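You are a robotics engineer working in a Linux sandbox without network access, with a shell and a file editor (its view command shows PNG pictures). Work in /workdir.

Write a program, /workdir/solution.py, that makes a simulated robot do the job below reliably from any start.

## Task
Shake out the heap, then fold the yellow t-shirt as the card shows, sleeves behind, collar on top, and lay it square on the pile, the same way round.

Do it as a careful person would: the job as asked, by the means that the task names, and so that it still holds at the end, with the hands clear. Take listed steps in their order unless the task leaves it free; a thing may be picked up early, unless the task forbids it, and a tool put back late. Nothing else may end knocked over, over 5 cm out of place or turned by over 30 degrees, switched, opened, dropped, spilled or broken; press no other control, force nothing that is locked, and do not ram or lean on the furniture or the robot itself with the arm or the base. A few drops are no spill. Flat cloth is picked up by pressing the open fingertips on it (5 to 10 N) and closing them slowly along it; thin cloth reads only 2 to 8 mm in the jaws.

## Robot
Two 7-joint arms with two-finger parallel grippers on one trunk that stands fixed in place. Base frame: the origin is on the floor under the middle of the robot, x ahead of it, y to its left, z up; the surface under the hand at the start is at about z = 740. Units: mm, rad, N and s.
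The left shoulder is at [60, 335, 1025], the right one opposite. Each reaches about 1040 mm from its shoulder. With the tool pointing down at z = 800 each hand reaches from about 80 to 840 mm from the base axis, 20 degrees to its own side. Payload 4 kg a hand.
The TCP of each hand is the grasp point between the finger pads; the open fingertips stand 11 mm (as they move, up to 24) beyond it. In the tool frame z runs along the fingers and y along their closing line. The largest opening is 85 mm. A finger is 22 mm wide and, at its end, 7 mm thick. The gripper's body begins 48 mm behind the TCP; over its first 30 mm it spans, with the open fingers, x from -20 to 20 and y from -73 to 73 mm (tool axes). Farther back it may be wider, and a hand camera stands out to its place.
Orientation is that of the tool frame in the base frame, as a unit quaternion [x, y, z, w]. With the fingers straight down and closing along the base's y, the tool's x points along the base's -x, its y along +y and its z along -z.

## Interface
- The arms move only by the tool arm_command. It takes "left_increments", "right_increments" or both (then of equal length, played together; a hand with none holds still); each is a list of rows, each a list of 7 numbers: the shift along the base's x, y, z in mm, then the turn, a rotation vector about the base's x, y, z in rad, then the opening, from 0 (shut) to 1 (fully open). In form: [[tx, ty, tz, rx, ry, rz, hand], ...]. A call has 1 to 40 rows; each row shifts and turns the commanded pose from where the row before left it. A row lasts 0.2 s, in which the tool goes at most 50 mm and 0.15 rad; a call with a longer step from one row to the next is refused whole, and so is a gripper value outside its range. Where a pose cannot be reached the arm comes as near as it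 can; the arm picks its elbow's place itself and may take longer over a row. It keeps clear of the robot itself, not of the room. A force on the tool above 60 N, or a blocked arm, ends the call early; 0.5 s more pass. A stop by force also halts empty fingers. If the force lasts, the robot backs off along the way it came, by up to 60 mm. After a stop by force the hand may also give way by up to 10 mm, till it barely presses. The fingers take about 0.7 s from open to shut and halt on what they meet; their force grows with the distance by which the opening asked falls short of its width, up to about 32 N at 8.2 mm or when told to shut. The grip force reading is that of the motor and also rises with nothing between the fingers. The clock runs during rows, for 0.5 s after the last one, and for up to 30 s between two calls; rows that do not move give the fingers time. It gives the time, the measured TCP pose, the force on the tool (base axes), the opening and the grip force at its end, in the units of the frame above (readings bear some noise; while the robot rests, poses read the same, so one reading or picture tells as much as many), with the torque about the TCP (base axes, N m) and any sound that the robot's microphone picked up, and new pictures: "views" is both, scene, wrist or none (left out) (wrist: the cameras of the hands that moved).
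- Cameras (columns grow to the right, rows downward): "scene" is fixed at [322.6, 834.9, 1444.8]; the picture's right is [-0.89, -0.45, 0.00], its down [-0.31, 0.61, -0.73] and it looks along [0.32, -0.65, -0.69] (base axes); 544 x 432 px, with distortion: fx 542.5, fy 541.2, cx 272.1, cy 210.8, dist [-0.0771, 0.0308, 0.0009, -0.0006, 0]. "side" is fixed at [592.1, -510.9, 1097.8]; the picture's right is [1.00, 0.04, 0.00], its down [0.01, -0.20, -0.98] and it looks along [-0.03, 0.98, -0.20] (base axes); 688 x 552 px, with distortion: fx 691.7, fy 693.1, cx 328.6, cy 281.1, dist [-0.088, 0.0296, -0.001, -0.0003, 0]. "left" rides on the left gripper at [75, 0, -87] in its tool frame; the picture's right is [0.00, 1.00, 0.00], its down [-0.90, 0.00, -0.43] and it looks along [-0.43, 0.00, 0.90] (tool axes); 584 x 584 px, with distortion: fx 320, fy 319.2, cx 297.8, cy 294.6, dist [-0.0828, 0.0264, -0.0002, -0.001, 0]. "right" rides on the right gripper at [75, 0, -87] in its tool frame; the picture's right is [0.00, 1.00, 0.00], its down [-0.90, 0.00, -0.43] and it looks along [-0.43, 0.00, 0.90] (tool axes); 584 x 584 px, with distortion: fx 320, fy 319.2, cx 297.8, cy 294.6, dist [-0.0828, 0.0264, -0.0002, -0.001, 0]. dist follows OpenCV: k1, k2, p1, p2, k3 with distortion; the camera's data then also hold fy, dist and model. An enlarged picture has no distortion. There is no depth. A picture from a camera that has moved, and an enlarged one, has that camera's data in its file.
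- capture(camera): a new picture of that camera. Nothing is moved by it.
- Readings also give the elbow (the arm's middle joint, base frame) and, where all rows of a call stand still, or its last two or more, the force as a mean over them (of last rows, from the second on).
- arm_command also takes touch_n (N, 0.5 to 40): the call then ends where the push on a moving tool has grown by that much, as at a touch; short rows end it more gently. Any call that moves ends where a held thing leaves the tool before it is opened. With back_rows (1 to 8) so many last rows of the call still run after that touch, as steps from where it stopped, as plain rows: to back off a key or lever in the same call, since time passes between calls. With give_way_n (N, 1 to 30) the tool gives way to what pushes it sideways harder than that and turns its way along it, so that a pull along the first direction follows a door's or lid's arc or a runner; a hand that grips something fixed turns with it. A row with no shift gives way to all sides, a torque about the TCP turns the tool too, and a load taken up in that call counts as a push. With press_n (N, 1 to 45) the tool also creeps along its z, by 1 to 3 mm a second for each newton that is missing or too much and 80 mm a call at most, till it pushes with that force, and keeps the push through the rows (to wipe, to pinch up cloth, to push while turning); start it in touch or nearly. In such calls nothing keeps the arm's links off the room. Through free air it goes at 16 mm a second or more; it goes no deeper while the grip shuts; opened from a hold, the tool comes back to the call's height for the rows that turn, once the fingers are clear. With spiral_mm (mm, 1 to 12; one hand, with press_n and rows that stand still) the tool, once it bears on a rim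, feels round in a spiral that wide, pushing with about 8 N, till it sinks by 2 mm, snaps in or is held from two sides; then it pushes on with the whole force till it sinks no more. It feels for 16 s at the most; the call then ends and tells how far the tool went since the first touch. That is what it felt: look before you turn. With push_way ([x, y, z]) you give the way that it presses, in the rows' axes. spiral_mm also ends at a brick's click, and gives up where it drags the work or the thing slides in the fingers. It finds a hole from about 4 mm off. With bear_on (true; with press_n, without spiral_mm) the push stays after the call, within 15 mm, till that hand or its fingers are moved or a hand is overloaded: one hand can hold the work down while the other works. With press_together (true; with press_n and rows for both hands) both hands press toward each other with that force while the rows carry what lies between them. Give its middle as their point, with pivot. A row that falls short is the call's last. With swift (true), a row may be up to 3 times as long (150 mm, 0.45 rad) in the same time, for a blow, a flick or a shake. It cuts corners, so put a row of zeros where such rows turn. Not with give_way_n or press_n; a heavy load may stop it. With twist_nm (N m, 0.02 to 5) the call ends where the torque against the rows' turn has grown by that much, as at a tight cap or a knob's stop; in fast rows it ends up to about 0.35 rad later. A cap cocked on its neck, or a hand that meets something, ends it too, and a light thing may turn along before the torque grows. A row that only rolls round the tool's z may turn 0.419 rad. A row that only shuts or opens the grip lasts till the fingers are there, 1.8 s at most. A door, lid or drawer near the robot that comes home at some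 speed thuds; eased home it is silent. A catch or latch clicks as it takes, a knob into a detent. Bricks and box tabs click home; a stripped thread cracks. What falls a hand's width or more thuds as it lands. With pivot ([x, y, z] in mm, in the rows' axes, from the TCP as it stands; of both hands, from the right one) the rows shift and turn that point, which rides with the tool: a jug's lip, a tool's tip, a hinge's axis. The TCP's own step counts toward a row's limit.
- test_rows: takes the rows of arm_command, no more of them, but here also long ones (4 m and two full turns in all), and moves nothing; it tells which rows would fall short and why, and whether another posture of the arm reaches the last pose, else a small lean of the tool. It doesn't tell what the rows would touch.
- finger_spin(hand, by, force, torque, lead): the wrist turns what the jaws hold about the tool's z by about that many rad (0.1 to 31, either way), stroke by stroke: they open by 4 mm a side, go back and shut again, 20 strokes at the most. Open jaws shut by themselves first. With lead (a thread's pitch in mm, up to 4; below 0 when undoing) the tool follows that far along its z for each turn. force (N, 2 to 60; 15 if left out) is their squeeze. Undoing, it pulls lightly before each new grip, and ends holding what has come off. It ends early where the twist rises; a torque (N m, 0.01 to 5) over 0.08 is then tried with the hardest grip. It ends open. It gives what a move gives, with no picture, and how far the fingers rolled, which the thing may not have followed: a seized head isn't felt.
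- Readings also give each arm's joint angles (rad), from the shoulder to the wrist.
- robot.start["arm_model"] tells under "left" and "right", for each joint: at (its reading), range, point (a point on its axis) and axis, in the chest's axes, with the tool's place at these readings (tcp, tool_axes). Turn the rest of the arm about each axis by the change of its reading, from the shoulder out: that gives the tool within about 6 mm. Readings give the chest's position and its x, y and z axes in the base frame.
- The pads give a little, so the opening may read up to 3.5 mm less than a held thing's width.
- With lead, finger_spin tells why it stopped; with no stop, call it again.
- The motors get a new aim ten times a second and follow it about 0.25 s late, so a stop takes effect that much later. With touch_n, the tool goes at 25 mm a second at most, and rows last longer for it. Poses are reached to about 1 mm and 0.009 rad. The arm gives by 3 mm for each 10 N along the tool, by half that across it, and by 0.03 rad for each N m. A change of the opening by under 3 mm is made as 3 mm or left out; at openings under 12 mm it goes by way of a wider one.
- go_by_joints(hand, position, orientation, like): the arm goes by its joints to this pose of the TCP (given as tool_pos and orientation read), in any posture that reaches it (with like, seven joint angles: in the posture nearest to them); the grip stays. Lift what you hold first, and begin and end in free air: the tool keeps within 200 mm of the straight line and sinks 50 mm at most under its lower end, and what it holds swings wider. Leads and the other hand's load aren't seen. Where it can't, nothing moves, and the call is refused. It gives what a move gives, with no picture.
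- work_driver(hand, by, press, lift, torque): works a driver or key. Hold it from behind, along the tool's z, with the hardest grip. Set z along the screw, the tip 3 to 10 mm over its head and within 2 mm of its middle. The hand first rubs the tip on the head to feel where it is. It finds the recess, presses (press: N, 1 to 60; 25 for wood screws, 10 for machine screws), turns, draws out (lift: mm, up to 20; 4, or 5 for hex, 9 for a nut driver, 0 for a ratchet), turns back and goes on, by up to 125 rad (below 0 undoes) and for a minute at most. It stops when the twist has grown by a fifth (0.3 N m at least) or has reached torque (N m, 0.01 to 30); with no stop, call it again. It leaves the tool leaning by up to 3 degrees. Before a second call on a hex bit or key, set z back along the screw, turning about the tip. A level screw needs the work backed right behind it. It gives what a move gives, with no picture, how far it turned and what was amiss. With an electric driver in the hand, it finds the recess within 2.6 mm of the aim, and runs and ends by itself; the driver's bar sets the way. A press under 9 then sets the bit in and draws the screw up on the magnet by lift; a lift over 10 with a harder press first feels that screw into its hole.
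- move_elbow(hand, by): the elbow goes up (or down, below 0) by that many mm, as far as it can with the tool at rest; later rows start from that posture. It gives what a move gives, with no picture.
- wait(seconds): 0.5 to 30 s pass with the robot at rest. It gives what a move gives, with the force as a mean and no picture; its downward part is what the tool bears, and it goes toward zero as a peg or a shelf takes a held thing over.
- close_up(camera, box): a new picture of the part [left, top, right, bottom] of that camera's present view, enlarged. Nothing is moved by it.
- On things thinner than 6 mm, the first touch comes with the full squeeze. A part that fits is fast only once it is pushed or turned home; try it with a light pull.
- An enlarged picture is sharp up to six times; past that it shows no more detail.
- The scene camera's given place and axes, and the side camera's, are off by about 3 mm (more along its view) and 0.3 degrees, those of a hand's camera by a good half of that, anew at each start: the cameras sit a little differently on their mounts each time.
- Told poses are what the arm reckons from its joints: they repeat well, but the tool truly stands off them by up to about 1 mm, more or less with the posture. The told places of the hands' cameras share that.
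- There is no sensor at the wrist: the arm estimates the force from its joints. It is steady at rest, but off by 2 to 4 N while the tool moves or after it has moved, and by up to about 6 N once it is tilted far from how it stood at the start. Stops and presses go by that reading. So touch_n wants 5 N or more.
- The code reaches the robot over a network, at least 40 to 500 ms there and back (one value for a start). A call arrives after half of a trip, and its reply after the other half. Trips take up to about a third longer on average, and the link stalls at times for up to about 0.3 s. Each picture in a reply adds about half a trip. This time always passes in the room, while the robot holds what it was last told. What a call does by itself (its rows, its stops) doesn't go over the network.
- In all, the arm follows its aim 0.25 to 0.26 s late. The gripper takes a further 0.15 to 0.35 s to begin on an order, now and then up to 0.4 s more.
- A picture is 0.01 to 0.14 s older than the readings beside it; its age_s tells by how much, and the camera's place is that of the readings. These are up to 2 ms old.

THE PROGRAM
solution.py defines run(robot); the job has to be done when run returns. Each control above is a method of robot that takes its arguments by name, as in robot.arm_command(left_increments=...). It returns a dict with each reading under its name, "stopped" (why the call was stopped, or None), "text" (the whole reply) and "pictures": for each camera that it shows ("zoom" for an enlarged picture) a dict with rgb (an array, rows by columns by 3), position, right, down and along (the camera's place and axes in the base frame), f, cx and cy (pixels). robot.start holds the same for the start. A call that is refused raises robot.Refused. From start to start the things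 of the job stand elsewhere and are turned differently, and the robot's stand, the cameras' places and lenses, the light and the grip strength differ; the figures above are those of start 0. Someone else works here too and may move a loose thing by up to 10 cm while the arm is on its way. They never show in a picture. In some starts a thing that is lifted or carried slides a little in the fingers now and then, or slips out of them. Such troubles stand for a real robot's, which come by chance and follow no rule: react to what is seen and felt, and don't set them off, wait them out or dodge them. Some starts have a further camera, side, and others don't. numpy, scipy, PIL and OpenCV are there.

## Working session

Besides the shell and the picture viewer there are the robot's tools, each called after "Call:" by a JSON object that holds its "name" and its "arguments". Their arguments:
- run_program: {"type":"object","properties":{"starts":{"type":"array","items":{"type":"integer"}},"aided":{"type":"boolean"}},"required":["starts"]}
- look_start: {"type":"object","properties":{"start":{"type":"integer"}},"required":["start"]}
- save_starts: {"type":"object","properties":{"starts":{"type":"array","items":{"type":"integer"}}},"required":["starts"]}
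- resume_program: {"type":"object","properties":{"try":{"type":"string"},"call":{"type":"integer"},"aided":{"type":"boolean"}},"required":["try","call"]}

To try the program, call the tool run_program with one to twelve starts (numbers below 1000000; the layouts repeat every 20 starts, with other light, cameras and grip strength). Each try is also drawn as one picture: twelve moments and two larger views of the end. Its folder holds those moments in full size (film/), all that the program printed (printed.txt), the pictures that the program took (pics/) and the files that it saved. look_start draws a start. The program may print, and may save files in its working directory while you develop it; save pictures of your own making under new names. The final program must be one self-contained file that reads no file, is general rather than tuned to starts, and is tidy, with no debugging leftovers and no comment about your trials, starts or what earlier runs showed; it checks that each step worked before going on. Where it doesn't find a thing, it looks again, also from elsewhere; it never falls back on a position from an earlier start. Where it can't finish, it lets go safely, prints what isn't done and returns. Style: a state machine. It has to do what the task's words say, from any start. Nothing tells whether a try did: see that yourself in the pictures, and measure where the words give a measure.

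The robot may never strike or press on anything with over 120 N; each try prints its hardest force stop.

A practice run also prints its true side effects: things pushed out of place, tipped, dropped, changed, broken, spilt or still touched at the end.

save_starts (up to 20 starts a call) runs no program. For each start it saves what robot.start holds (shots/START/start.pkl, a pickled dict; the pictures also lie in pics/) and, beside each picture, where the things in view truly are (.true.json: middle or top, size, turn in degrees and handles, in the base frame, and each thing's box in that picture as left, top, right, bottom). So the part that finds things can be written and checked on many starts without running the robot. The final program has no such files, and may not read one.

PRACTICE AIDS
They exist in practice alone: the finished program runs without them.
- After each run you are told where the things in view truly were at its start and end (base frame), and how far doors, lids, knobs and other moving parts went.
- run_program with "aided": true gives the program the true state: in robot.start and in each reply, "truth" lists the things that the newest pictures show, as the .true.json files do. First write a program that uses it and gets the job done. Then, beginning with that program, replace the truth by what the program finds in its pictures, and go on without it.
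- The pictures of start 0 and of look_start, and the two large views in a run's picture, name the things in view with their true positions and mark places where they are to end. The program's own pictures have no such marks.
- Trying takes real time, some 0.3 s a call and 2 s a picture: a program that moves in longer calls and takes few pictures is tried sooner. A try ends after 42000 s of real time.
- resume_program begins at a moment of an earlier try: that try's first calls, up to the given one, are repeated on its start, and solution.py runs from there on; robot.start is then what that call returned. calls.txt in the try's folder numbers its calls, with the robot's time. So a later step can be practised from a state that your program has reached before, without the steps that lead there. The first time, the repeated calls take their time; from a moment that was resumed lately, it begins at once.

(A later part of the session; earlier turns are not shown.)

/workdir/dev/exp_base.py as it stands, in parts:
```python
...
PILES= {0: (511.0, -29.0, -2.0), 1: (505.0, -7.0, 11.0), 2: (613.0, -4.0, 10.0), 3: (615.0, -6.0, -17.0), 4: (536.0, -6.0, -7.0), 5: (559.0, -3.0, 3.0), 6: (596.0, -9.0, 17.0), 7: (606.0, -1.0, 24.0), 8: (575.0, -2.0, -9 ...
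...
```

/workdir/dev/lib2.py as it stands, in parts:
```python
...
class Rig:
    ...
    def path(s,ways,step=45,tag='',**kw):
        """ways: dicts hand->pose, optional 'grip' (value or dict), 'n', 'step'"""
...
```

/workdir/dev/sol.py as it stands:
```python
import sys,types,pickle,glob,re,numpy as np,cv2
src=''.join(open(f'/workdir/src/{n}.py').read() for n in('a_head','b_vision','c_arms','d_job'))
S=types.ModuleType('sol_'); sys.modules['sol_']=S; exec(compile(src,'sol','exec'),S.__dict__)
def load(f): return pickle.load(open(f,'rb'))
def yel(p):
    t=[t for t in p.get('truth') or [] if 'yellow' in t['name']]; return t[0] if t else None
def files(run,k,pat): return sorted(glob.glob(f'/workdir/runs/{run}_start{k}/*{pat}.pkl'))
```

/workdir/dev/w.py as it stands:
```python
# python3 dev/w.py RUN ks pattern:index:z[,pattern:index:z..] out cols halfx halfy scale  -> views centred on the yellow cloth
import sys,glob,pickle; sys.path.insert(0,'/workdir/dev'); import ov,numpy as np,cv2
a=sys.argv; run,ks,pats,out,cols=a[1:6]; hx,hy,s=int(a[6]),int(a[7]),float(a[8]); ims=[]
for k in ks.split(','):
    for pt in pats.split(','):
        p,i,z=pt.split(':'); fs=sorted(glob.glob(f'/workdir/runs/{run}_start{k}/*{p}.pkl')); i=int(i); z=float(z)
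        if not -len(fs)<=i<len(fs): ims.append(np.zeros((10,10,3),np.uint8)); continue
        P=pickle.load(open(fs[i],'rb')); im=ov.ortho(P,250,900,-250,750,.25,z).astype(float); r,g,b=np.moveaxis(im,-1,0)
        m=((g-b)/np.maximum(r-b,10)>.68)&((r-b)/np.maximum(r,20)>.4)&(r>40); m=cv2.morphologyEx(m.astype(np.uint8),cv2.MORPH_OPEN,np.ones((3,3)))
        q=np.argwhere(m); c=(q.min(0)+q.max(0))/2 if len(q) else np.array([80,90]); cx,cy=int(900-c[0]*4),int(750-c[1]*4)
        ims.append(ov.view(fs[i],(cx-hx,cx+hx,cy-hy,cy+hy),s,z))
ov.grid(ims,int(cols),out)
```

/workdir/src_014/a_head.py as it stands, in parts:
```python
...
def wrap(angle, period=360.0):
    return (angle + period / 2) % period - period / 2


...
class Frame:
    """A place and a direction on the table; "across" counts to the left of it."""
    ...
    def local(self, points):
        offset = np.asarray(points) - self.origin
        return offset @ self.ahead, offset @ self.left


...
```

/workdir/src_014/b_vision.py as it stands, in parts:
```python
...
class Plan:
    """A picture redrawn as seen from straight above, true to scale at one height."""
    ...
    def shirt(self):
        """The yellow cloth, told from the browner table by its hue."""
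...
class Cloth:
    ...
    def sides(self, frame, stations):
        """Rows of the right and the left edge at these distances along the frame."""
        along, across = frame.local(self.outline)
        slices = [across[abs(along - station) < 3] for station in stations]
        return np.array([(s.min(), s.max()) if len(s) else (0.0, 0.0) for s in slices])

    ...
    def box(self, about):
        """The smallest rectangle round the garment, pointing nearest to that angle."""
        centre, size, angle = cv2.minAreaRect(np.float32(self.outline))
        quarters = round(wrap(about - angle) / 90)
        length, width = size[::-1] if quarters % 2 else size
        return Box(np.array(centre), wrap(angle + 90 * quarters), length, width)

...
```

View /workdir/out/b.png

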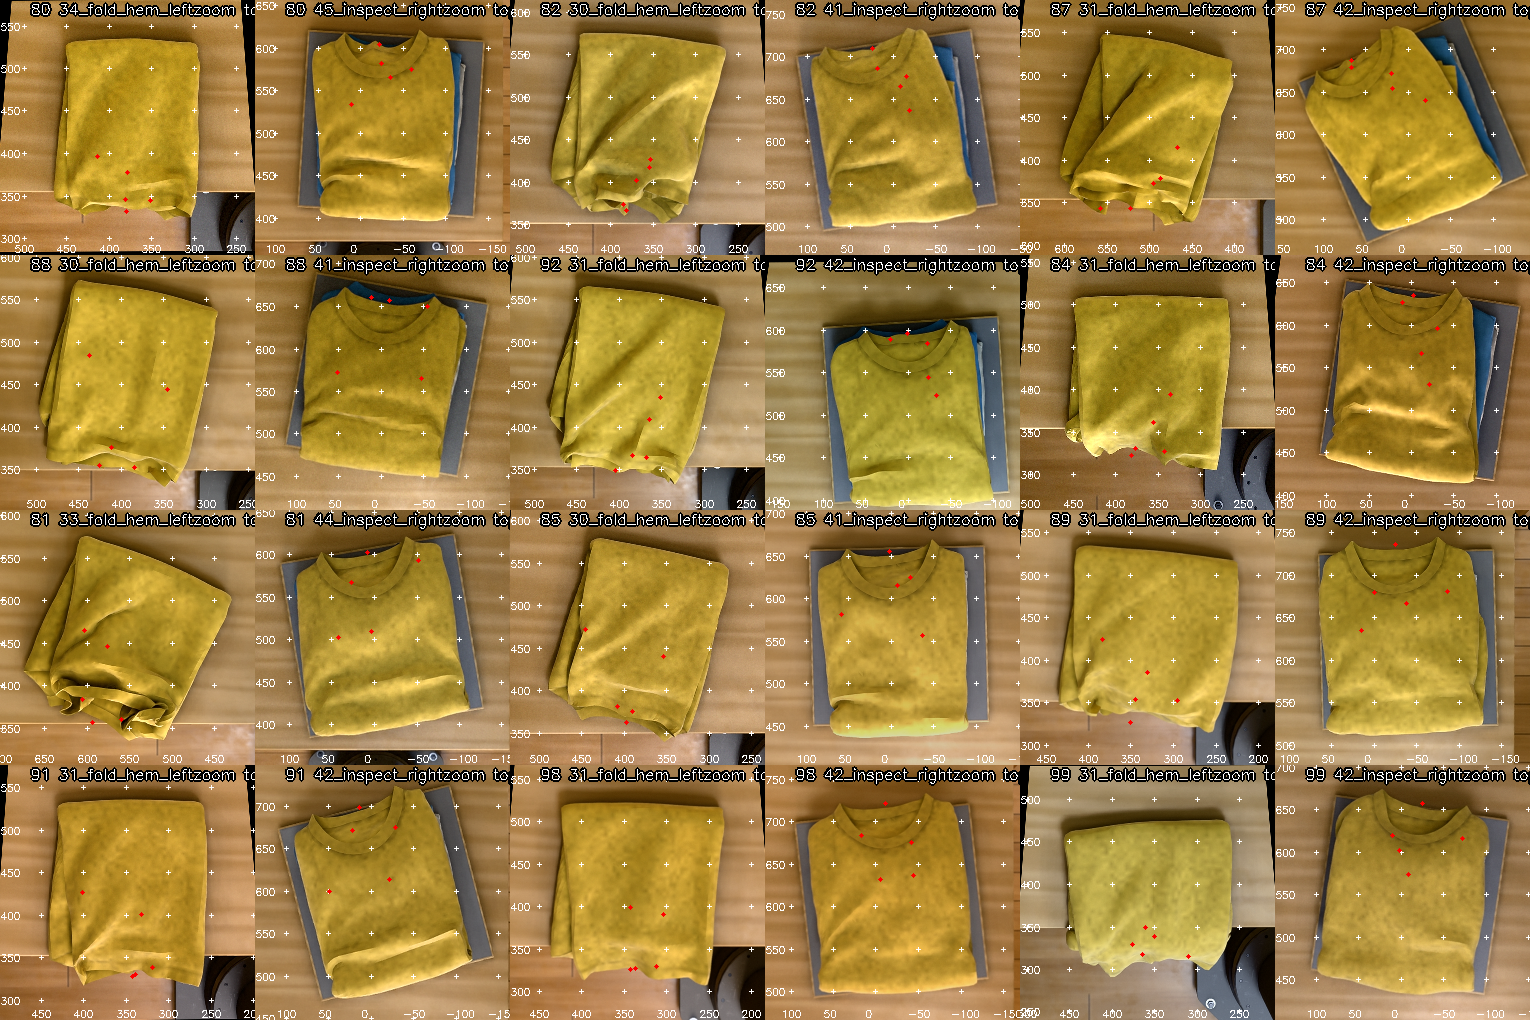

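```bash
cd /workdir && python3 dev/w.py 014 80,82,87,92,84,88 "assess_leftzoom:-1:742,fold_sleeve_leftzoom:0:746,fold_sleeve_leftzoom:-1:746,fold_corner_leftzoom:0:746,fold_corner_leftzoom:-1:746" out/a.png 5 250 250 0.55; cat dev/st.py; cat dev/t_edges.py; python3 dev/t_edges.py 014 80,82,87,92,84,88,81,85,89,91,98,99
```

```text
# python3 dev/st.py RUN ks pattern z0 z1 out : plane-sweep height maps from the last two pictures of that pattern
import sys; sys.path.insert(0,'/workdir/dev')
from sol import *
import ov
from scipy import ndimage as ni
def height(a,b,z0,z1,half=150):
    zm=(z0+z1)/2; c=S.Plan(a,zm).shirt(); cx,cy=c.middle.round().astype(int); box=(cx-half,cx+half,cy-half,cy+half)
    zs=np.arange(z0,z1,2.); sc=[]; ims=[]
    for z in zs:
        A,B=(ov.ortho(p,*box,1.0,z).astype(np.float32) for p in(a,b)); ims.append(A)
        A,B=(np.log(I[...,:2].sum(-1)+8) for I in(A,B)); A,B=(ni.gaussian_filter(I,.8)-ni.gaussian_filter(I,4) for I in(A,B))
        g=lambda I:ni.gaussian_filter(I,5)
        sc.append(g(A*B)/np.sqrt(g(A*A)*g(B*B)+1e-12))
    sc=np.array(sc); i=sc.argmax(0); H=ni.median_filter(zs[i],9); im=np.take_along_axis(np.array(ims),((H-z0)/2).astype(int)[None,...,None],0)[0]
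    r,g,b=np.moveaxis(cv2.GaussianBlur(ims[len(zs)//2],(0,0),1.3),-1,0)
    m=c.mask[cx+half-150:cx-half-150:-1,cy+half+350:cy-half+350:-1]>0
    return H,m,ims[len(zs)//2]
if __name__=='__main__':
    run,ks,pat,z0,z1,out=sys.argv[1:7]; z0,z1=float(z0),float(z1); T=[];Bm=[]
    for k in ks.split(','):
        fs=files(run,k,pat)
        if len(fs)<2: continue
        H,m,im=height(load(fs[-2]),load(fs[-1]),z0,z1); mi=ni.binary_erosion(m,iterations=14)
        p=np.percentile(H[mi],[3,25,50,75,99]); print(k,p)
        C=cv2.applyColorMap(((H-z0)/(z1-z0)*255).astype(np.uint8),cv2.COLORMAP_TURBO); C[~m]=0; cv2.putText(C,k,(4,16),0,.6,(255,255,255),1)
        T.append(np.clip(im[...,::-1]*215/np.percentile(im,98),0,255).astype(np.uint8)); Bm.append(C)
    n=min(len(T),6); rows=[]
    for i in range(0,len(T),n): pad=[T[0]*0]*(n-len(T[i:i+n])); rows+=T[i:i+n]+pad+Bm[i:i+n]+pad
    ov.grid([cv2.resize(r,None,fx=.85,fy=.85) for r in rows],n,out)
# edges of the silhouette in the flat shirt's frame after each fold step
import sys; sys.path.insert(0,'/workdir/dev')
from sol import *
run,ks=sys.argv[1:3]
st=np.arange(20.,421,40)
for k in ks.split(','):
    fs=sorted(glob.glob(f'/workdir/runs/{run}_start{k}/*leftzoom.pkl'))
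    i=max(j for j,f in enumerate(fs) if 'assess' in f and j+1<len(fs) and ('fold_' in fs[j+1]))
    J=S.Job.__new__(S.Job); J.edge=347.; p=load(fs[i]); J.cloth=S.Plan(p,742).shirt(); hem=J.cloth.hem(); top=J.find_top(hem); t=yel(p)
    loc=lambda t:np.round(np.array(top.local(np.array(t['own_corners']+[t['neck']])[:,:2])).T).astype(int).tolist() if t else None
    print('==',k,'top',top.origin.round(),round(top.angle,1))
    for f in fs[i:]:
        if 'fold_hem' in f: break
        p=load(f); c=S.Plan(p,742 if 'assess' in f else 746).shirt(); e=c.sides(top,st).round().astype(int)
        print(f.split('/')[-1][3:14].ljust(11),'R',' '.join(f'{-v:3d}' for v in e[:,0]),' L',' '.join(f'{v:3d}' for v in e[:,1]),loc(yel(p)))
== 80 top [307. 381.] -5.3
assess_left R  88 184 212 196 171 163 164 163 161 163 157  L  75 175 196 192 172 164 163 162 161 162 164 [[431, 163], [412, -154], [87, -199], [89, 170], [20, -3]]
fold_sleeve R  87  87  85  81  78  83 103 124 142 142  57  L  67 172 193 191 170 161 161 161 160 161 163 [[431, 162], [363, -145], [63, -2], [89, 169], [23, -7]]
fold_sleeve R  78  79  78  75  74  80  99 119 134 132   0  L  75  86  81  76  73  98 124 144 164 149   0 [[363, 173], [363, -135], [62, 0], [69, 20], [25, 0]]
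fold_corner R  80  81  78  75  72  67  62  56  49  46  42  L  76  86  81  77  76 107 137 160 180 142  53 [[352, 186], [382, 11], [63, -1], [71, 22], [24, -1]]
look_leftzo R  80  81  79  75  72  67  63  56  49  45  40  L  75  86  82  78  80 113 144 167 183 154  47 [[351, 188], [381, 11], [63, 0], [72, 25], [24, -1]]
fold_corner R  80  81  79  75  73  69  66  63  63  69  71  L  75  87  84  82  82  85  80  86  87  85  80 [[394, 16], [384, -13], [65, 0], [83, 35], [24, -1]]
== 82 top [354. 391.] -10.2
assess_left R  96 193 196 176 159 160 160 161 161 162 155  L  82 175 224 218 193 166 165 163 162 162 164 [[428, 163], [429, -157], [67, -159], [93, 218], [17, -2]]
fold_sleeve R  79  84  86  85  86 102 119 142 156 160  36  L  82 176 221 213 182 160 159 159 159 159 158 [[430, 158], [388, -163], [62, -25], [92, 218], [13, -9]]
fold_sleeve R  77  83  85  85  86 101 119 142 156 160  35  L  82  87  84  82  83  82  82  83  83  98  88 [[399, 108], [388, -163], [62, -29], [78, -24], [13, -8]]
fold_corner R  79  84  86  85  85  88  84  78  71  63  57  L  81  86  84  82  82  83  83  83  84 100  90 [[399, 110], [406, -2], [63, -29], [80, -21], [13, -9]]
fold_corner R  79  84  85  84  85  90  87  84  80  76  74  L  80  87  85  83  83  83  83  82  79  75  68 [[426, 28], [404, -19], [64, -29], [83, -18], [13, -9]]
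== 87 top [322. 531.] -15.6
assess_left R  80 180 212 192 166 161 162 161 161 160 152  L  78 168 215 226 209 162 162 161 160 161 162 [[436, 159], [425, -157], [91, -199], [121, 217], [19, -4]]
fold_sleeve R  84  86  84  79  79  96 110 133 154 150  19  L  74 164 212 222 203 159 159 158 155 155 155 [[439, 152], [373, -165], [56, -6], [120, 214], [17, -10]]
fold_sleeve R  81  82  81  77  80  99 111 134 153 154 -48  L  78  91  87  84  81  78  74  82  89  92  92 [[414, 65], [375, -161], [53, -20], [96, -40], [17, -5]]
fold_corner R  81  83  82  78  75  72  68  66  61  57  52  L  78  91  88  85  84  83  80  88  96 103 106 [[428, 51], [378, -13], [58, -27], [112, -33], [18, -4]]
fold_corner R  76  83  81  77  74  72  76  79  79  80  79  L  73  92  90  88  86  86  83  76  66  63  55 [[433, 11], [376, -35], [62, -27], [116, -32], [19, -4]]
== 92 top [334. 394.] -8.4
assess_left R  89 189 202 184 165 163 162 162 162 162 161  L  71 170 214 225 208 163 163 161 161 163 161 [[426, 159], [429, -158], [70, -169], [123, 210], [19, -7]]
fold_sleeve R  80  85  85  87  86  89  92 115 135 153 111  L  70 168 212 222 202 159 159 158 159 161 159 [[427, 158], [393, -159], [61, -24], [120, 207], [16, -12]]
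fold_sleeve R  76  81  83  85  84  89  92 115 135 152 109  L  70  97  95  88  87  86  84  98 124 148 101 [[382, 149], [393, -158], [61, -19], [94, -32], [17, -7]]
fold_corner R  74  83  84  83  81  79  77  76  72  66  57  L  61  94  94  90  91  92  92 111 143 166 119 [[373, 167], [406, -11], [68, -24], [101, -34], [22, -12]]
fold_corner R  66  80  82  83  83  85  88  91  91  90  86  L  55  94  95  90  88  87  86  84  81  77  64 [[427, 7], [409, -40], [72, -21], [105, -30], [26, -7]]
== 84 top [288. 370.] 0.4
assess_left R   0 207 198 183 162 164 163 162 162 162 162  L   0 177 235 225 208 162 163 163 161 161 161 [[415, 161], [422, -160], [64, -173], [108, 224], [34, 1]]
fold_sleeve R   0  88  87  89  91 106 118 140 158 165  28  L   0 185 231 217 199 157 157 158 157 157 156 [[418, 157], [379, -165], [53, -17], [104, 220], [43, -2]]
fold_sleeve R   0  92  91  92  93 107 118 140 157 164  14  L   0  72  77  79  81  82  83  90 119 135  91 [[370, 142], [379, -165], [54, -22], [92, -45], [46, -5]]
fold_corner R   0  96  93  92  91  92  90  85  80  73  66  L   0  73  78  79  83  85  88 100 135 140 108 [[362, 155], [393, -13], [58, -25], [96, -43], [42, -7]]
fold_corner R   0  90  91  94  96 100 102 102 103 102 102  L   0  82  77  76  74  72  71  67  63  57  51 [[413, -5], [397, -44], [66, -20], [102, -40], [37, 3]]
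== 88 top [343. 416.] -10.9
assess_left R  98 183 238 234 208 163 162 162 161 162 159  L  74 171 225 227 206 163 162 162 162 162 164 [[433, 162], [430, -157], [115, -233], [119, 219], [22, -6]]
fold_sleeve R  87  92  93  91  88  87 101 125 143 154  52  L  69 167 223 225 203 161 160 160 160 160 161 [[433, 162], [384, -155], [116, 55], [119, 218], [21, -10]]
fold_sleeve R  82  88  89  88  87  86 101 125 143 153  49  L  76  91  89  86  84  84  83  91 116 141 112 [[391, 147], [383, -154], [119, 43], [104, -56], [20, -6]]
fold_corner R  85  89  90  88  85  83  81  78  72  63  56  L  74  89  89  87  86  86  86 100 128 157 118 [[384, 157], [415, -6], [120, 42], [107, -56], [22, -8]]
fold_corner R  83  88  90  89  88  89  92  95  94  93  94  L  72  90  89  87  85  85  83  81  79  75  65 [[424, 7], [414, -43], [123, 44], [108, -55], [23, -7]]
== 81 top [338. 598.] -22.6
assess_left R  80 156 244 230 205 160 160 159 156 154 152  L  95 182 185 182 169 162 160 158 157 155 152 [[403, 146], [414, -138], [99, -240], [106, 141], [2, -1]]
fold_sleeve R  90  94  91  88  87  89  98 113 123 150  42  L  84 174 176 174 160 155 153 151 149 147 140 [[401, 141], [387, -136], [91, 47], [103, 135], [4, -11]]
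fold_sleeve R  93  91  87  85  86  89  98 112 122 148  28  L  89  93  93  95  98 102 105 106 107 106 103 [[392, 73], [387, -134], [89, 49], [84, 15], [-2, -8]]
fold_corner R  94  94  93  92  91  89  85  80  73  60  50  L  89  92  93  96  99 104 108 112 116 117 116 [[392, 85], [401, 5], [92, 47], [87, 15], [-1, -9]]
fold_corner R  93  94  93  91  91  90  87  84  77  66  58  L  91  94  95  95  98 100 101  98  88  76  60 [[395, 37], [403, -2], [94, 49], [88, 16], [0, -8]]
look_leftzo R  83  89  90  90  91  92  89  87  81  70  61  L  79  98  99  98  98 101 102 100  93  81  68 [[396, 36], [405, -4], [104, 51], [97, 18], [7, 0]]
== 85 top [350. 410.] -13.2
assess_left R 110 193 246 235 208 162 161 160 160 160 159  L 108 189 225 225 200 161 161 160 159 160 161 [[424, 150], [435, -147], [110, -241], [110, 205], [6, -10]]
fold_sleeve R  94  93  93  88  85  80  98 115 142 138   5  L  97 178 215 214 191 154 154 154 154 153 153 [[421, 144], [376, -143], [94, 60], [108, 196], [6, -19]]
fold_sleeve R  86  87  87  85  82  78  96 111 135 139   0  L  94  91  89  84  80  80 102 127 150 150   0 [[372, 148], [379, -134], [97, 65], [93, -28], [6, -10]]
fold_corner R  88  89  87  83  81  76  71  67  61  55  44  L  91  90  88  84  81  85 111 138 160 143  44 [[367, 159], [402, 11], [99, 65], [96, -32], [8, -11]]
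fold_corner R  84  86  87  86  84  83  82  85  86  87  85  L  87  92  90  85  83  81  78  76  69  68  59 [[415, 1], [412, -25], [106, 65], [102, -31], [11, -7]]
== 89 top [306. 347.] -7.8
assess_left R  78 201 250 225 162 160 157 154 154 150 147  L 104 187 193 184 170 160 158 155 153 151 151 [[429, 146], [413, -127], [100, -231], [84, 155], [17, 6]]
fold_sleeve R  93  96  97  96  96  95  97 102 106 108 111  L  95 184 188 180 165 157 155 152 150 149 148 [[427, 145], [412, -87], [102, 48], [82, 151], [16, 1]]
fold_sleeve R  87  92  94  94  95  94  97 101 104 105 105  L  88  93  91  89  87  86  86 107 126 145  88 [[391, 141], [412, -81], [103, 51], [74, -8], [21, 6]]
fold_corner R  89  92  94  94  94  92  91  92  87  80  69  L  88  93  92  90  89  88  89 110 130 148 101 [[390, 144], [405, -53], [103, 51], [76, -8], [20, 5]]
fold_corner R  88  92  94  94  94  94  95 100  98  94  87  L  90  94  93  92  90  90  89  85  81  76  70 [[415, 6], [405, -69], [104, 51], [80, -6], [19, 5]]
== 91 top [307. 351.] -4.3
assess_left R  94 196 248 232 203 162 161 161 160 160 159  L 106 193 214 193 163 162 161 160 160 161 161 [[418, 149], [428, -152], [100, -239], [90, 193], [19, -9]]
fold_sleeve R  86  94  93  90  88  85  93 115 137 144  66  L -60 188 206 184 157 156 156 155 155 157 155 [[414, 145], [375, -146], [95, 51], [87, 187], [22, -15]]
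fold_sleeve R  84  90  90  88  86  82  92 114 135 140  49  L  86  92  90  87  88  87  94 118 142 150  75 [[373, 145], [373, -142], [94, 53], [75, -22], [23, -11]]
fold_corner R  91  96  93  88  83  77  71  66  61  54  45  L  80  87  89  89  92  94 105 132 158 163 105 [[372, 160], [412, 0], [98, 50], [85, -26], [21, -21]]
fold_corner R  89  96  93  88  84  79  75  74  73  71  69  L  80  88  89  90  92  94  94  94  92  83  82 [[417, 2], [418, -16], [100, 52], [89, -25], [21, -19]]
== 98 top [301. 339.] -2.3
assess_left R  87 195 215 202 180 163 162 160 160 160 159  L -47 193 237 225 200 163 161 161 160 159 163 [[420, 152], [432, -150], [94, -185], [102, 215], [24, -10]]
fold_sleeve R  83  92  92  91  90  95 106 119 129 142  14  L -59 189 233 218 158 158 158 157 156 155 157 [[417, 147], [392, -140], [86, 9], [98, 211], [30, -10]]
fold_sleeve R  83  93  93  93  91  97 107 119 129 143   7  L  83  91  91  88  91  92  92  94  98 127 112 [[389, 121], [393, -138], [86, 3], [82, -40], [28, -8]]
fold_corner R  93  97  95  94  92  90  85  80  74  66  55  L  81  90  91  89  93  96  97 103 117 147 115 [[378, 139], [407, 5], [89, 1], [87, -42], [25, -12]]
fold_corner R  89  95  95  95  95  96  96  94  93  89  84  L -71  92  92  90  90  92  91  89  86  83  79 [[414, 7], [411, -25], [91, 2], [87, -40], [26, -9]]
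== 99 top [258. 364.] 0.2
assess_left R   0   0 198 191 166 163 162 161 160 160 159  L   0   0 214 193 162 162 162 161 160 161 162 [[422, 150], [430, -145], [97, -153], [82, 194], [71, -6]]
fold_sleeve R   0  86  99 100 101 100  98 111 130 144 100  L   0 191 200 177 154 155 155 156 155 157 157 [[413, 148], [391, -140], [86, 3], [71, 185], [76, -15]]
fold_sleeve R   0  91 102 101 102 101  99 113 130 143  93  L   0  82  83  83  86  86  84 106 130 131  74 [[366, 133], [393, -137], [82, 0], [61, 9], [84, -14]]
fold_corner R   0  91 108 104 100  96  91  86  80  73  67  L   0  80  83  86  91  94  97 122 145 141  81 [[365, 147], [413, -29], [86, -5], [65, 6], [83, -23]]
fold_corner R   0  88 107 104 103 102 100  97  91  85  80  L   0  76  84  84  88  91  90  88  88  83  80 [[410, -2], [412, -45], [90, -3], [74, 7], [77, -16]]
```

View /workdir/out/a.png

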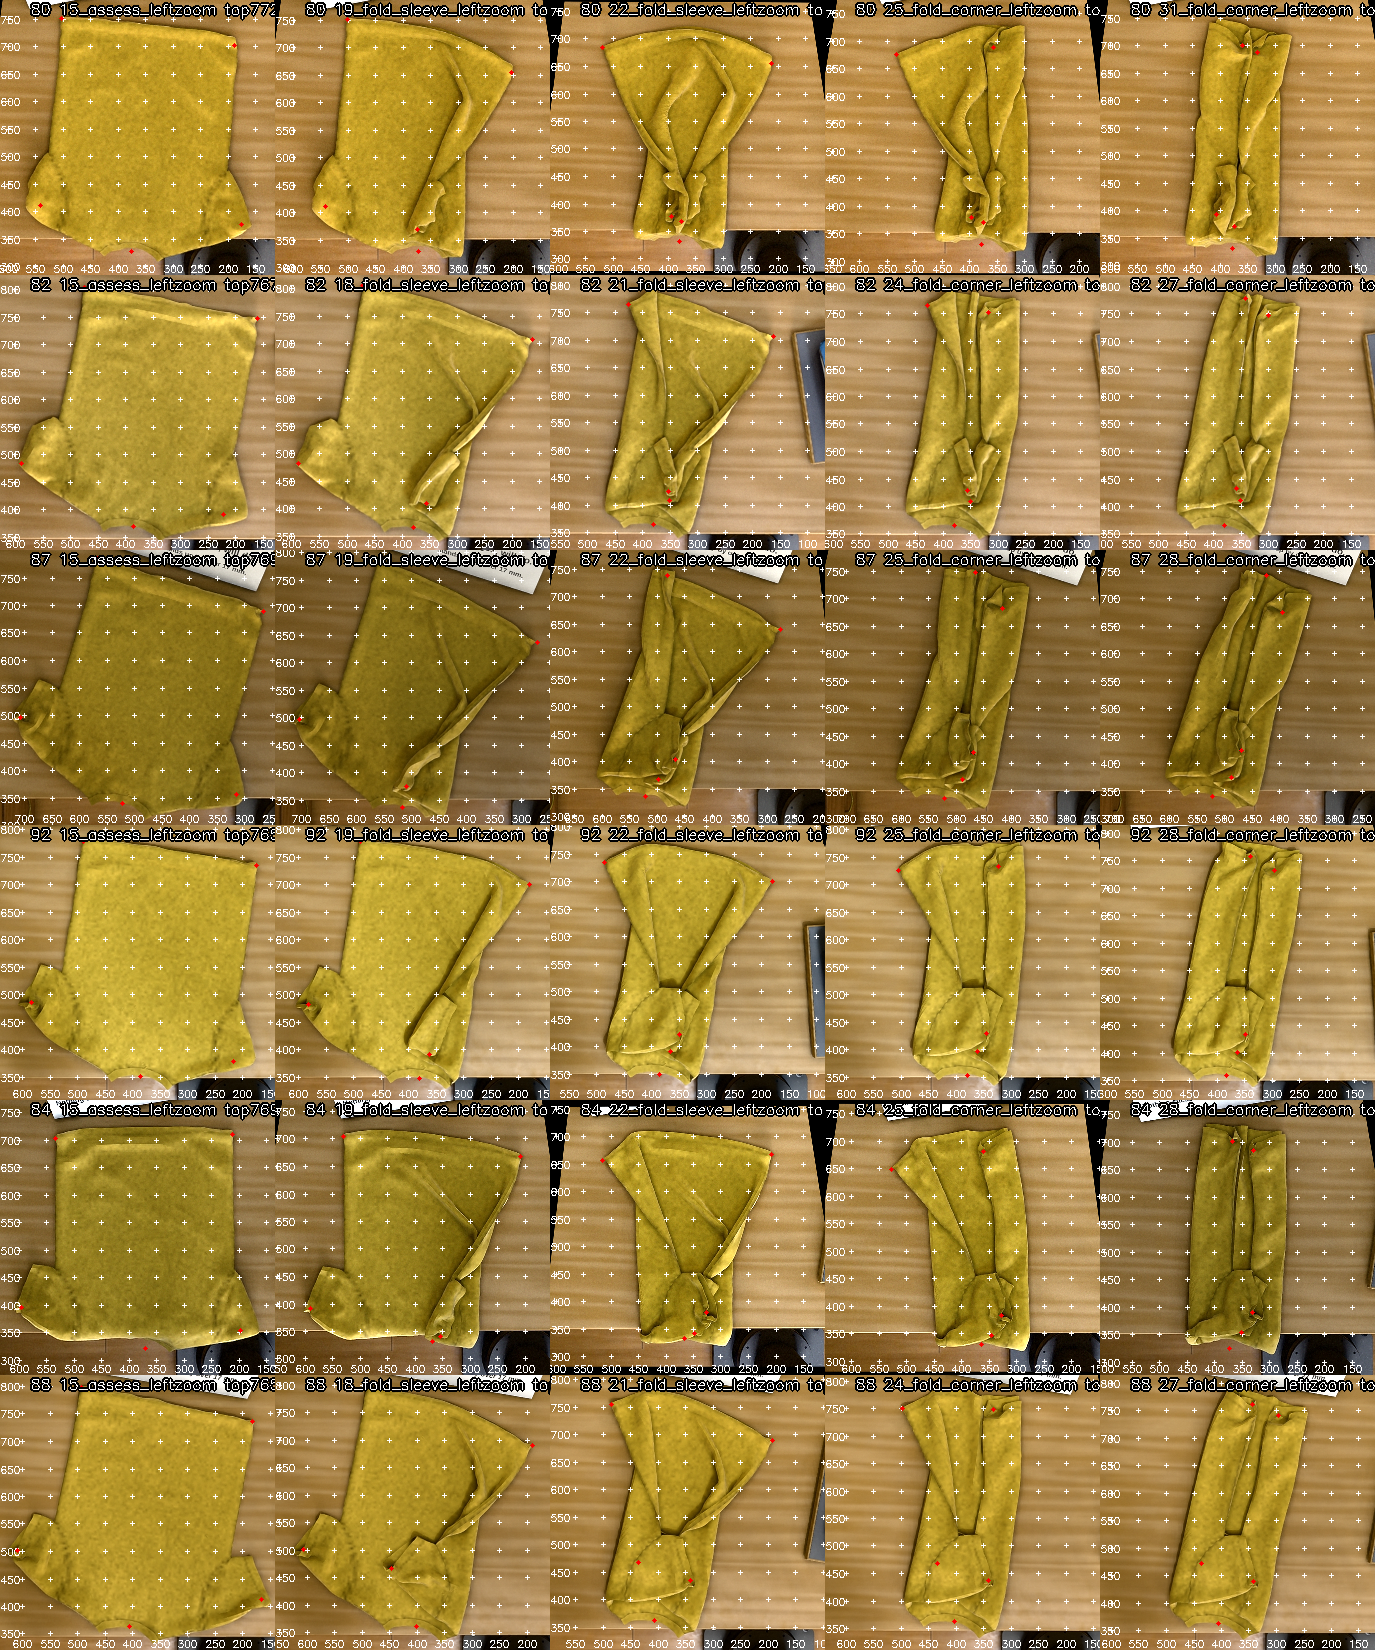

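```bash
cd /workdir && python3 dev/st.py 014 80,82,87,88,92,84,81,85,89,91,98,99 inspect_rightzoom 790 850 out/c.png; for k in 80 82 87 88 92 84 81 85 89 91 98 99; do grep truth runs/014_start$k/log.txt | tail -1; done
```

```text
80 [812. 824. 828. 832. 838.]
82 [814. 826. 830. 834. 844.]
87 [808. 818. 824. 830. 838.]
88 [814. 820. 822. 824. 830.]
92 [816. 820. 824. 828. 834.]
84 [814. 820. 826. 830. 836.]
81 [814. 820. 826. 830. 836.]
85 [808. 820. 822. 826. 828.]
89 [804. 818. 824. 830. 838.]
91 [816. 824. 828. 832. 836.]
98 [808. 820. 822. 826. 830.]
99 [808. 820. 826. 832. 840.]
     truth 47_inspect_rightzoom {'corners': [[612, -96, 804], [600, 59, 796], [409, 50, 816], [401, -99, 811]], 'top_z': 838.0, 'own_corners': [[582, -24, 806], [575, -59, 809], [565, -35, 819], [534, 11, 813]], 'lies_open': 0.24, 'neck': [604, -22, 801]}
     truth 43_inspect_rightzoom {'corners': [[734, -38, 804], [700, 93, 803], [504, 66, 827], [523, -99, 822]], 'top_z': 840.0, 'own_corners': [[686, 18, 804], [665, -9, 803], [676, -16, 812], [636, -19, 813]], 'lies_open': 0.24, 'neck': [710, 24, 797]}
     truth 50_inspect_rightzoom {'corners': [[720, -5, 797], [629, 122, 789], [479, 22, 814], [542, -117, 813]], 'top_z': 840.0, 'own_corners': [[676, 67, 810], [650, 15, 807], [665, 16, 811], [639, -21, 813]], 'lies_open': 0.24, 'neck': [681, 62, 808]}
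     truth 43_inspect_rightzoom {'corners': [[659, 70, 812], [477, 95, 817], [454, -66, 821], [645, -97, 798]], 'top_z': 832.0, 'own_corners': [[661, 11, 807], [650, -54, 803], [572, 52, 817], [565, -47, 813]], 'lies_open': 0.25, 'neck': [657, -10, 806]}
     truth 50_inspect_rightzoom {'corners': [[605, -68, 808], [580, 84, 807], [405, 67, 806], [400, -98, 814]], 'top_z': 836.0, 'own_corners': [[589, 20, 806], [584, -23, 809], [545, -25, 812], [523, -34, 813]], 'lies_open': 0.24, 'neck': [596, 0, 806]}
     truth 50_inspect_rightzoom {'corners': [[630, 78, 801], [447, 99, 809], [411, -72, 816], [627, -68, 805]], 'top_z': 835.0, 'own_corners': [[625, 13, 802], [595, -31, 810], [564, -12, 816], [527, -21, 817]], 'lies_open': 0.25, 'neck': [628, -1, 802]}
     truth 46_inspect_rightzoom {'corners': [[612, -79, 808], [577, 92, 797], [391, 62, 822], [424, -114, 816]], 'top_z': 836.0, 'own_corners': [[567, 27, 807], [593, -52, 801], [503, 42, 825], [510, 4, 820]], 'lies_open': 0.26, 'neck': [603, 8, 797]}
     truth 43_inspect_rightzoom {'corners': [[655, -85, 801], [638, 90, 801], [444, 70, 810], [452, -89, 809]], 'top_z': 831.0, 'own_corners': [[616, -7, 814], [625, -23, 805], [582, 59, 817], [557, -37, 809]], 'lies_open': 0.26, 'neck': [656, 2, 797]}
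     truth 44_inspect_rightzoom {'corners': [[730, -114, 803], [718, 59, 806], [523, 55, 821], [524, -128, 809]], 'top_z': 840.0, 'own_corners': [[680, -1, 806], [681, -86, 810], [635, 15, 828], [667, -38, 810]], 'lies_open': 0.29, 'neck': [736, -25, 797]}
     truth 44_inspect_rightzoom {'corners': [[723, -60, 810], [670, 89, 803], [484, 42, 827], [523, -120, 815]], 'top_z': 834.0, 'own_corners': [[671, 22, 807], [675, -29, 806], [600, 49, 819], [614, -22, 813]], 'lies_open': 0.26, 'neck': [699, 14, 797]}
     truth 44_inspect_rightzoom {'corners': [[727, -90, 800], [692, 82, 795], [505, 66, 824], [510, -118, 818]], 'top_z': 834.0, 'own_corners': [[684, 17, 811], [675, -42, 807], [632, -5, 820], [636, -44, 818]], 'lies_open': 0.28, 'neck': [721, -11, 797]}
     truth 44_inspect_rightzoom {'corners': [[657, 64, 810], [465, 98, 820], [440, -85, 815], [639, -101, 799]], 'top_z': 841.0, 'own_corners': [[620, 10, 804], [616, -72, 817], [574, -8, 831], [602, 2, 818]], 'lies_open': 0.28, 'neck': [657, -25, 797]}
```

View /workdir/out/c.png

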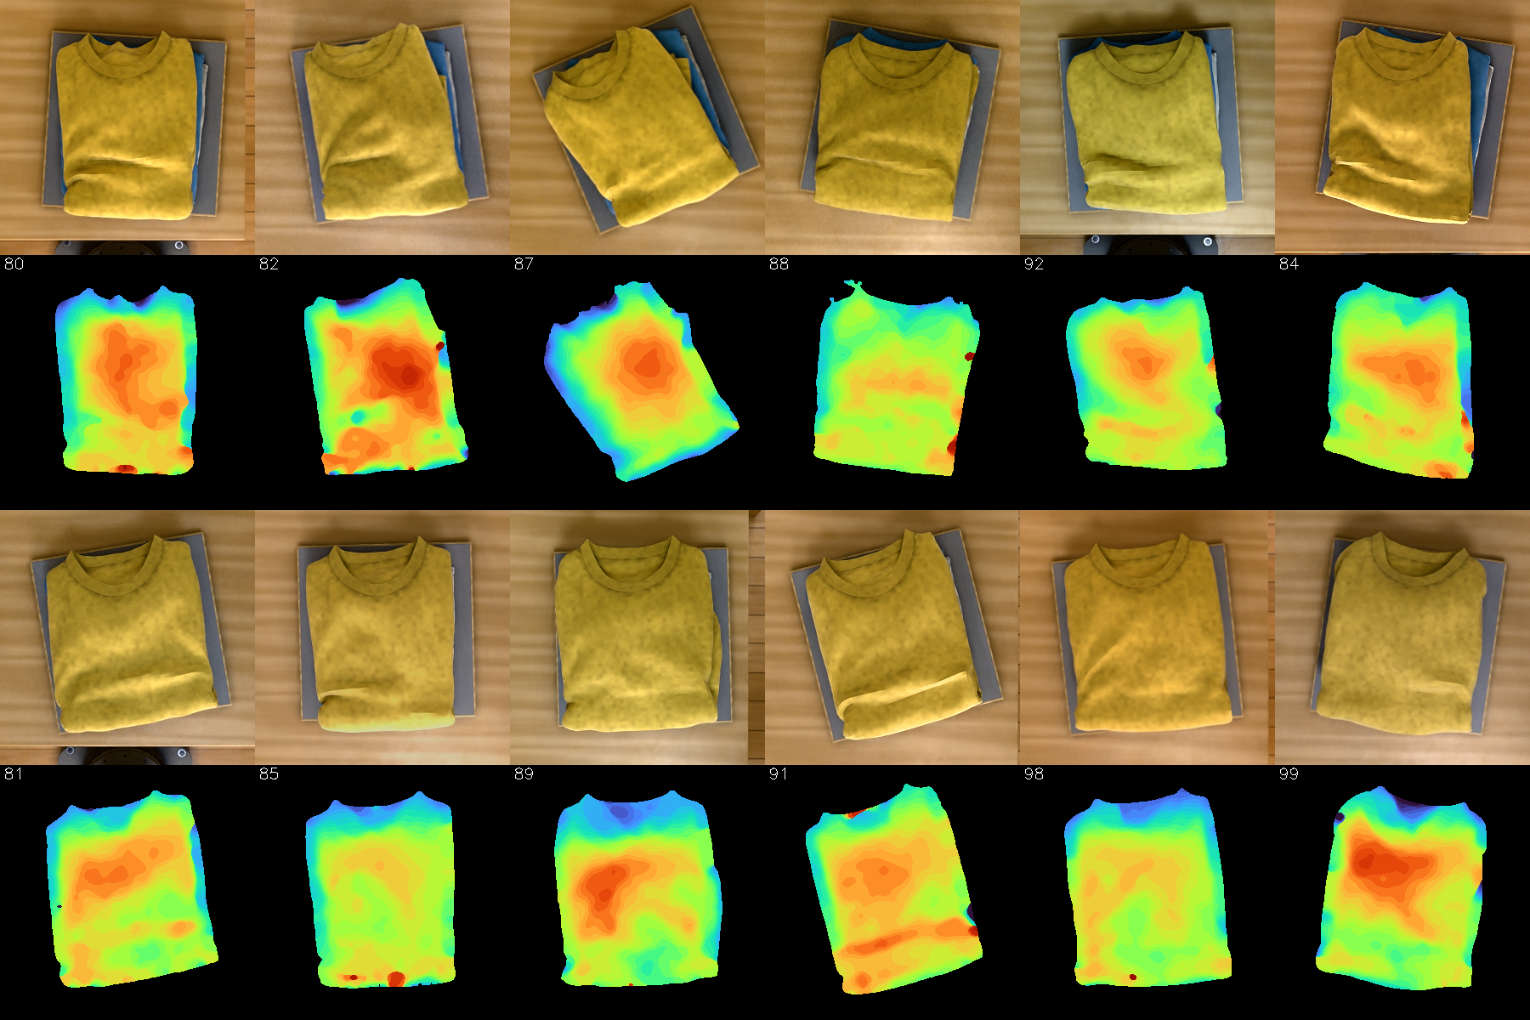

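```bash
cd /workdir && cat dev/sol.py; cat > dev/t_fin.py <<'E'
# final shirt against the pile, in the pile's true frame
import sys; sys.path.insert(0,'/workdir/dev')
from sol import *
run,ks=sys.argv[1:3]; idx=int(sys.argv[3]) if len(sys.argv)>3 else 0
for k in ks.split(','):
    fs=files(run,k,'inspect_rightzoom'); p=load(fs[idx]); p0=load(files(run,k,'survey_rightzoom')[-1])
    if k==ks.split(',')[0]:
        for t in p['truth']: print(t)
        for t in p0['truth']: print(t)
E
python3 dev/t_fin.py 014 80
```

```text
import sys,types,pickle,glob,re,numpy as np,cv2
src=''.join(open(f'/workdir/src/{n}.py').read() for n in('a_head','b_vision','c_arms','d_job'))
S=types.ModuleType('sol_'); sys.modules['sol_']=S; exec(compile(src,'sol','exec'),S.__dict__)
def load(f): return pickle.load(open(f,'rb'))
def yel(p):
    t=[t for t in p.get('truth') or [] if 'yellow' in t['name']]; return t[0] if t else None
def files(run,k,pat): return sorted(glob.glob(f'/workdir/runs/{run}_start{k}/*{pat}.pkl'))
{'name': 'small yellow t-shirt', 'centre': [498.0, -27.0, 813.0], 'corners': [[612.0, -96.0, 804.0], [600.0, 59.0, 796.0], [409.0, 50.0, 816.0], [401.0, -99.0, 811.0]], 'top_z': 838.0, 'own_corners': [[582.0, -24.0, 806.0], [575.0, -59.0, 809.0], [565.0, -35.0, 819.0], [534.0, 11.0, 813.0]], 'lies_open': 0.24, 'neck': [604.0, -22.0, 801.0]}
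{'name': 't-shirt folding card', 'centre': [899.0, 372.0, 873.0], 'size': [420.0, 193.0, 265.0], 'yaw': -79.0, 'tilt': 0, 'foot_top_z': [740.0, 1005.0]}
{'name': 'small folded blue t-shirt', 'centre': [511.0, -29.0, 785.0], 'size': [189.0, 229.0, 21.0], 'yaw': -92.0, 'tilt': 0, 'foot_top_z': [775.0, 796.0]}
{'name': 'small folded cream t-shirt', 'centre': [509.0, -40.0, 764.0], 'size': [189.0, 229.0, 21.0], 'yaw': -95.0, 'tilt': 0, 'foot_top_z': [752.0, 776.0]}
{'name': 'shirt pile board', 'centre': [509.0, -34.0, 747.0], 'size': [240.0, 240.0, 14.0], 'yaw': -93.0, 'tilt': 0, 'foot_top_z': [740.0, 754.0]}
{'name': 'small yellow t-shirt', 'centre': [569.0, 439.0, 772.0], 'corners': [[668.0, 395.0, 742.0], [499.0, 539.0, 744.0], [468.0, 490.0, 744.0], [617.0, 322.0, 748.0]], 'top_z': 851.0, 'own_corners': [[490.0, 434.0, 741.0], [562.0, 443.0, 741.0], [618.0, 341.0, 741.0], [514.0, 516.0, 741.0]], 'lies_open': 0.2, 'neck': [653.0, 417.0, 745.0]}
{'name': 'small folded blue t-shirt', 'centre': [511.0, -29.0, 785.0], 'size': [189.0, 229.0, 21.0], 'yaw': -92.0, 'tilt': 0, 'foot_top_z': [775.0, 796.0]}
{'name': 'small folded cream t-shirt', 'centre': [509.0, -40.0, 764.0], 'size': [189.0, 229.0, 21.0], 'yaw': -95.0, 'tilt': 0, 'foot_top_z': [752.0, 776.0]}
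{'name': 'shirt pile board', 'centre': [509.0, -34.0, 747.0], 'size': [240.0, 240.0, 14.0], 'yaw': -93.0, 'tilt': 0, 'foot_top_z': [740.0, 754.0]}
```

```bash
cd /workdir && ls shots | head -30; ls shots/0 shots/0/pics; python3 - <<'E'
import json,glob,numpy as np
for k in range(20):
    d={}
    for f in glob.glob(f'shots/{k}/pics/*.true.json'):
        j=json.load(open(f)); j=j if isinstance(j,list) else j.get('things',j)
        for t in j: d[t['name']]=t
    if k==0: print(list(d))
    try:
        b,c,o=(d[n] for n in('small folded blue t-shirt','small folded cream t-shirt','shirt pile board'))
        print(k,b['centre'],b['yaw'],'cream',np.subtract(c['centre'],b['centre'])[:2],c['yaw']-b['yaw'],'board',np.subtract(o['centre'],b['centre'])[:2],o['yaw']-b['yaw'])
    except KeyError as e: print(k,list(d))
E
```

```text
0
1
10
11
12
13
14
15
16
17
18
19
2
22
3
4
41
5
6
63
7
8
9
shots/0:
pics
start.pkl

shots/0/pics:
000_left.json
000_left.png
000_left.true.json
000_right.json
000_right.png
000_right.true.json
000_scene.json
000_scene.png
000_scene.true.json
000_side.json
000_side.png
000_side.true.json
['small yellow t-shirt', 'small folded blue t-shirt', 'small folded cream t-shirt', 'shirt pile board']
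0 [511.0, -29.0, 785.0] -92.0 cream [ -2. -11.] -3.0 board [-2. -5.] -1.0
1 [505.0, -7.0, 785.0] -79.0 cream [ 2. -2.] -3.0 board [ 0. -5.] -1.0
2 [613.0, -4.0, 785.0] -80.0 cream [ 2. -2.] -3.0 board [ 0. -5.] -2.0
3 [615.0, -6.0, 785.0] -107.0 cream [-5. -7.] -3.0 board [-3. -4.] -1.0
4 [536.0, -6.0, 785.0] -97.0 cream [ -3. -15.] -3.0 board [-2. -5.] -2.0
5 [559.0, -3.0, 785.0] -87.0 cream [ 0. -7.] -3.0 board [-1. -5.] -2.0
6 [596.0, -9.0, 785.0] -73.0 cream [ 2. -3.] -3.0 board [ 0. -5.] -1.0
7 [606.0, -1.0, 785.0] -66.0 cream [ 2. -9.] -2.0 board [ 1. -5.] -1.0
8 [575.0, -2.0, 785.0] -99.0 cream [ -3. -13.] -3.0 board [-2. -5.] -1.0
9 [626.0, -36.0, 785.0] -87.0 cream [ 1. -8.] -3.0 board [-1. -5.] -1.0
10 [632.0, -5.0, 785.0] -76.0 cream [ 2. -2.] -2.0 board [ 0. -5.] -1.0
11 [600.0, -15.0, 785.0] -74.0 cream [ 2. -3.] -3.0 board [ 0. -5.] -2.0
12 [507.0, -3.0, 785.0] -85.0 cream [ 2. -5.] -3.0 board [-1. -5.] -1.0
13 [526.0, -3.0, 785.0] -75.0 cream [ 2. -2.] -2.0 board [ 0. -5.] -1.0
14 [575.0, -8.0, 785.0] -110.0 cream [-6. -4.] -3.0 board [-3. -4.] -2.0
15 [593.0, -19.0, 785.0] -75.0 cream [ 2. -2.] -3.0 board [ 0. -5.] -1.0
16 [594.0, -1.0, 785.0] -98.0 cream [ -2. -14.] -3.0 board [-1. -5.] -1.0
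17 [609.0, -15.0, 785.0] -88.0 cream [ 0. -8.] -2.0 board [-1. -5.] -1.0
18 [607.0, -14.0, 785.0] -83.0 cream [ 3. -4.] -2.0 board [ 0. -5.] -1.0
19 [552.0, -5.0, 785.0] -97.0 cream [ -2. -15.] -2.0 board [-2. -5.] -1.0
```

```bash
cd /workdir && cat > dev/t_fin.py <<'E'
# final shirt against the pile, in the blue shirt's true frame
import sys; sys.path.insert(0,'/workdir/dev')
from sol import *
exec(re.search(r'PILES=.*',open('/workdir/dev/exp_base.py').read()).group(0))
run,ks=sys.argv[1:3]; idx=int(sys.argv[3]) if len(sys.argv)>3 else 0
for k in ks.split(','):
    fs=files(run,k,'inspect_rightzoom')
    if not fs: print(k,'none'); continue
    p=load(fs[idx]); x,y,a=PILES[int(k)%20]; F=S.Frame(np.array([x,y]),a); t=yel(p)
    c=S.Plan(p,810).shirt(); b=c.box(a); e=c.sides(F,np.arange(-90.,91,30)).round().astype(int); al,ac=F.local(c.outline)
    print(k,f'box {b.width:.0f}x{b.length:.0f} at',np.round(F.local(b.origin)).astype(int),f'turn {S.wrap(b.angle-a):.0f} fill {c.area/b.width/b.length:.2f}','ends',round(al.min()),round(al.max()),'R',-e[:,0],'L',e[:,1])
    if t:
        L=lambda q:np.round(np.array(F.local(np.array(q)[...,:2])).T).astype(int).tolist()
        print('     centre',L(t['centre']),'corners',sorted(L(t['corners'])),'neck',L(t['neck']),'own',L(t['own_corners']),t['top_z'])
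E
python3 dev/t_fin.py 014 80,82,87,88,92,84,81,85,89,91,98,99
```

```text
80 box 170x227 at [-4  1] turn 4 fill 0.89 ends -114 112 R [80 78 81 81 80 79 76] L [76 77 79 83 87 90 86]
     centre [-13, 2] corners [[-107, -74], [-105, 75], [86, 91], [103, -63]] neck [93, 10] own [[71, 7], [65, -28], [54, -4], [22, 41]] 838.0
82 box 175x233 at [ 0 10] turn 1 fill 0.87 ends -115 118 R [78 73 74 75 76 67 60] L [95 92 91 91 90 89 88]
     centre [-12, 0] corners [[-105, -78], [-95, 88], [103, 80], [113, -54]] neck [100, 11] own [[76, 9], [50, -14], [60, -23], [20, -19]] 840.0
87 box 183x231 at [ 7 12] turn -0 fill 0.82 ends -109 122 R [79 73 71 70 77 69 72] L [ 86  83  89  95 100 103  93]
     centre [-5, 4] corners [[-101, -73], [-96, 75], [84, 104], [114, -47]] neck [102, 28] own [[94, 32], [52, -2], [68, -9], [23, -31]] 840.0
88 box 190x220 at [-12   4] turn -1 fill 0.87 ends -122 99 R [85 85 86 86 89 92 75] L [86 86 93 95 97 94 73]
     centre [-22, 3] corners [[-112, 80], [-109, -82], [72, 84], [84, -83]] neck [82, 5] own [[83, 26], [82, -40], [-11, 53], [-3, -46]] 832.0
92 box 173x221 at [-11   2] turn 3 fill 0.91 ends -119 101 R [87 85 83 81 81 81 77] L [79 81 83 86 91 91 68]
     centre [-17, -3] corners [[-112, -86], [-104, 76], [80, 80], [92, -73]] neck [89, -4] own [[84, 17], [76, -27], [36, -24], [13, -31]] 837.0
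84 box 184x232 at [-5 12] turn 4 fill 0.85 ends -118 114 R [86 80 75 71 67 63 57] L [97 93 95 95 97 98 96]
     centre [-18, 6] corners [[-109, -83], [-101, 93], [88, 93], [102, -52]] neck [98, 16] own [[88, 28], [63, -18], [32, -2], [-4, -16]] 837.0
81 box 193x224 at [-1  4] turn -2 fill 0.91 ends -112 111 R [89 88 88 92 93 93 91] L [103 103 101  97  94  90  85]
     centre [-15, 2] corners [[-100, -90], [-99, 89], [90, 83], [91, -91]] neck [99, -4] own [[67, 22], [78, -61], [7, 48], [7, 10]] 836.0
85 box 178x234 at [-8 -1] turn 0 fill 0.90 ends -125 110 R [83 84 86 88 89 88 87] L [80 82 83 86 88 88 71]
     centre [-20, 0] corners [[-111, -80], [-111, 79], [84, 89], [92, -87]] neck [97, 0] own [[57, -7], [65, -23], [26, 61], [-4, -34]] 831.0
89 box 198x233 at [2 1] turn -0 fill 0.90 ends -115 118 R [89 93 98 97 91 89 85] L [ 97  94  96  98 100  99  94]
     centre [-15, 6] corners [[-107, -87], [-98, 96], [97, 90], [100, -83]] neck [110, 5] own [[56, 32], [52, -53], [12, 50], [41, -4]] 840.0
91 box 178x234 at [1 3] turn -1 fill 0.92 ends -116 117 R [81 82 84 85 85 86 81] L [91 93 92 92 91 89 86]
     centre [-14, 2] corners [[-103, -80], [-96, 87], [96, 81], [106, -77]] neck [103, 1] own [[78, 16], [68, -34], [18, 62], [12, -11]] 834.0
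98 box 189x234 at [ 5 -3] turn -1 fill 0.91 ends -113 121 R [95 94 95 97 97 96 94] L [93 88 86 87 88 87 85]
     centre [-9, -6] corners [[-109, -91], [-91, 92], [96, 85], [110, -90]] neck [114, -11] own [[80, 21], [64, -36], [26, 6], [25, -33]] 834.0
99 box 190x239 at [ 0 -1] turn -1 fill 0.90 ends -119 120 R [94 91 94 95 91 92 88] L [95 93 94 94 93 92 87]
     centre [-12, 0] corners [[-101, -93], [-99, 92], [96, 81], [98, -85]] neck [107, -7] own [[66, 23], [72, -59], [22, 0], [49, 13]] 841.0
```

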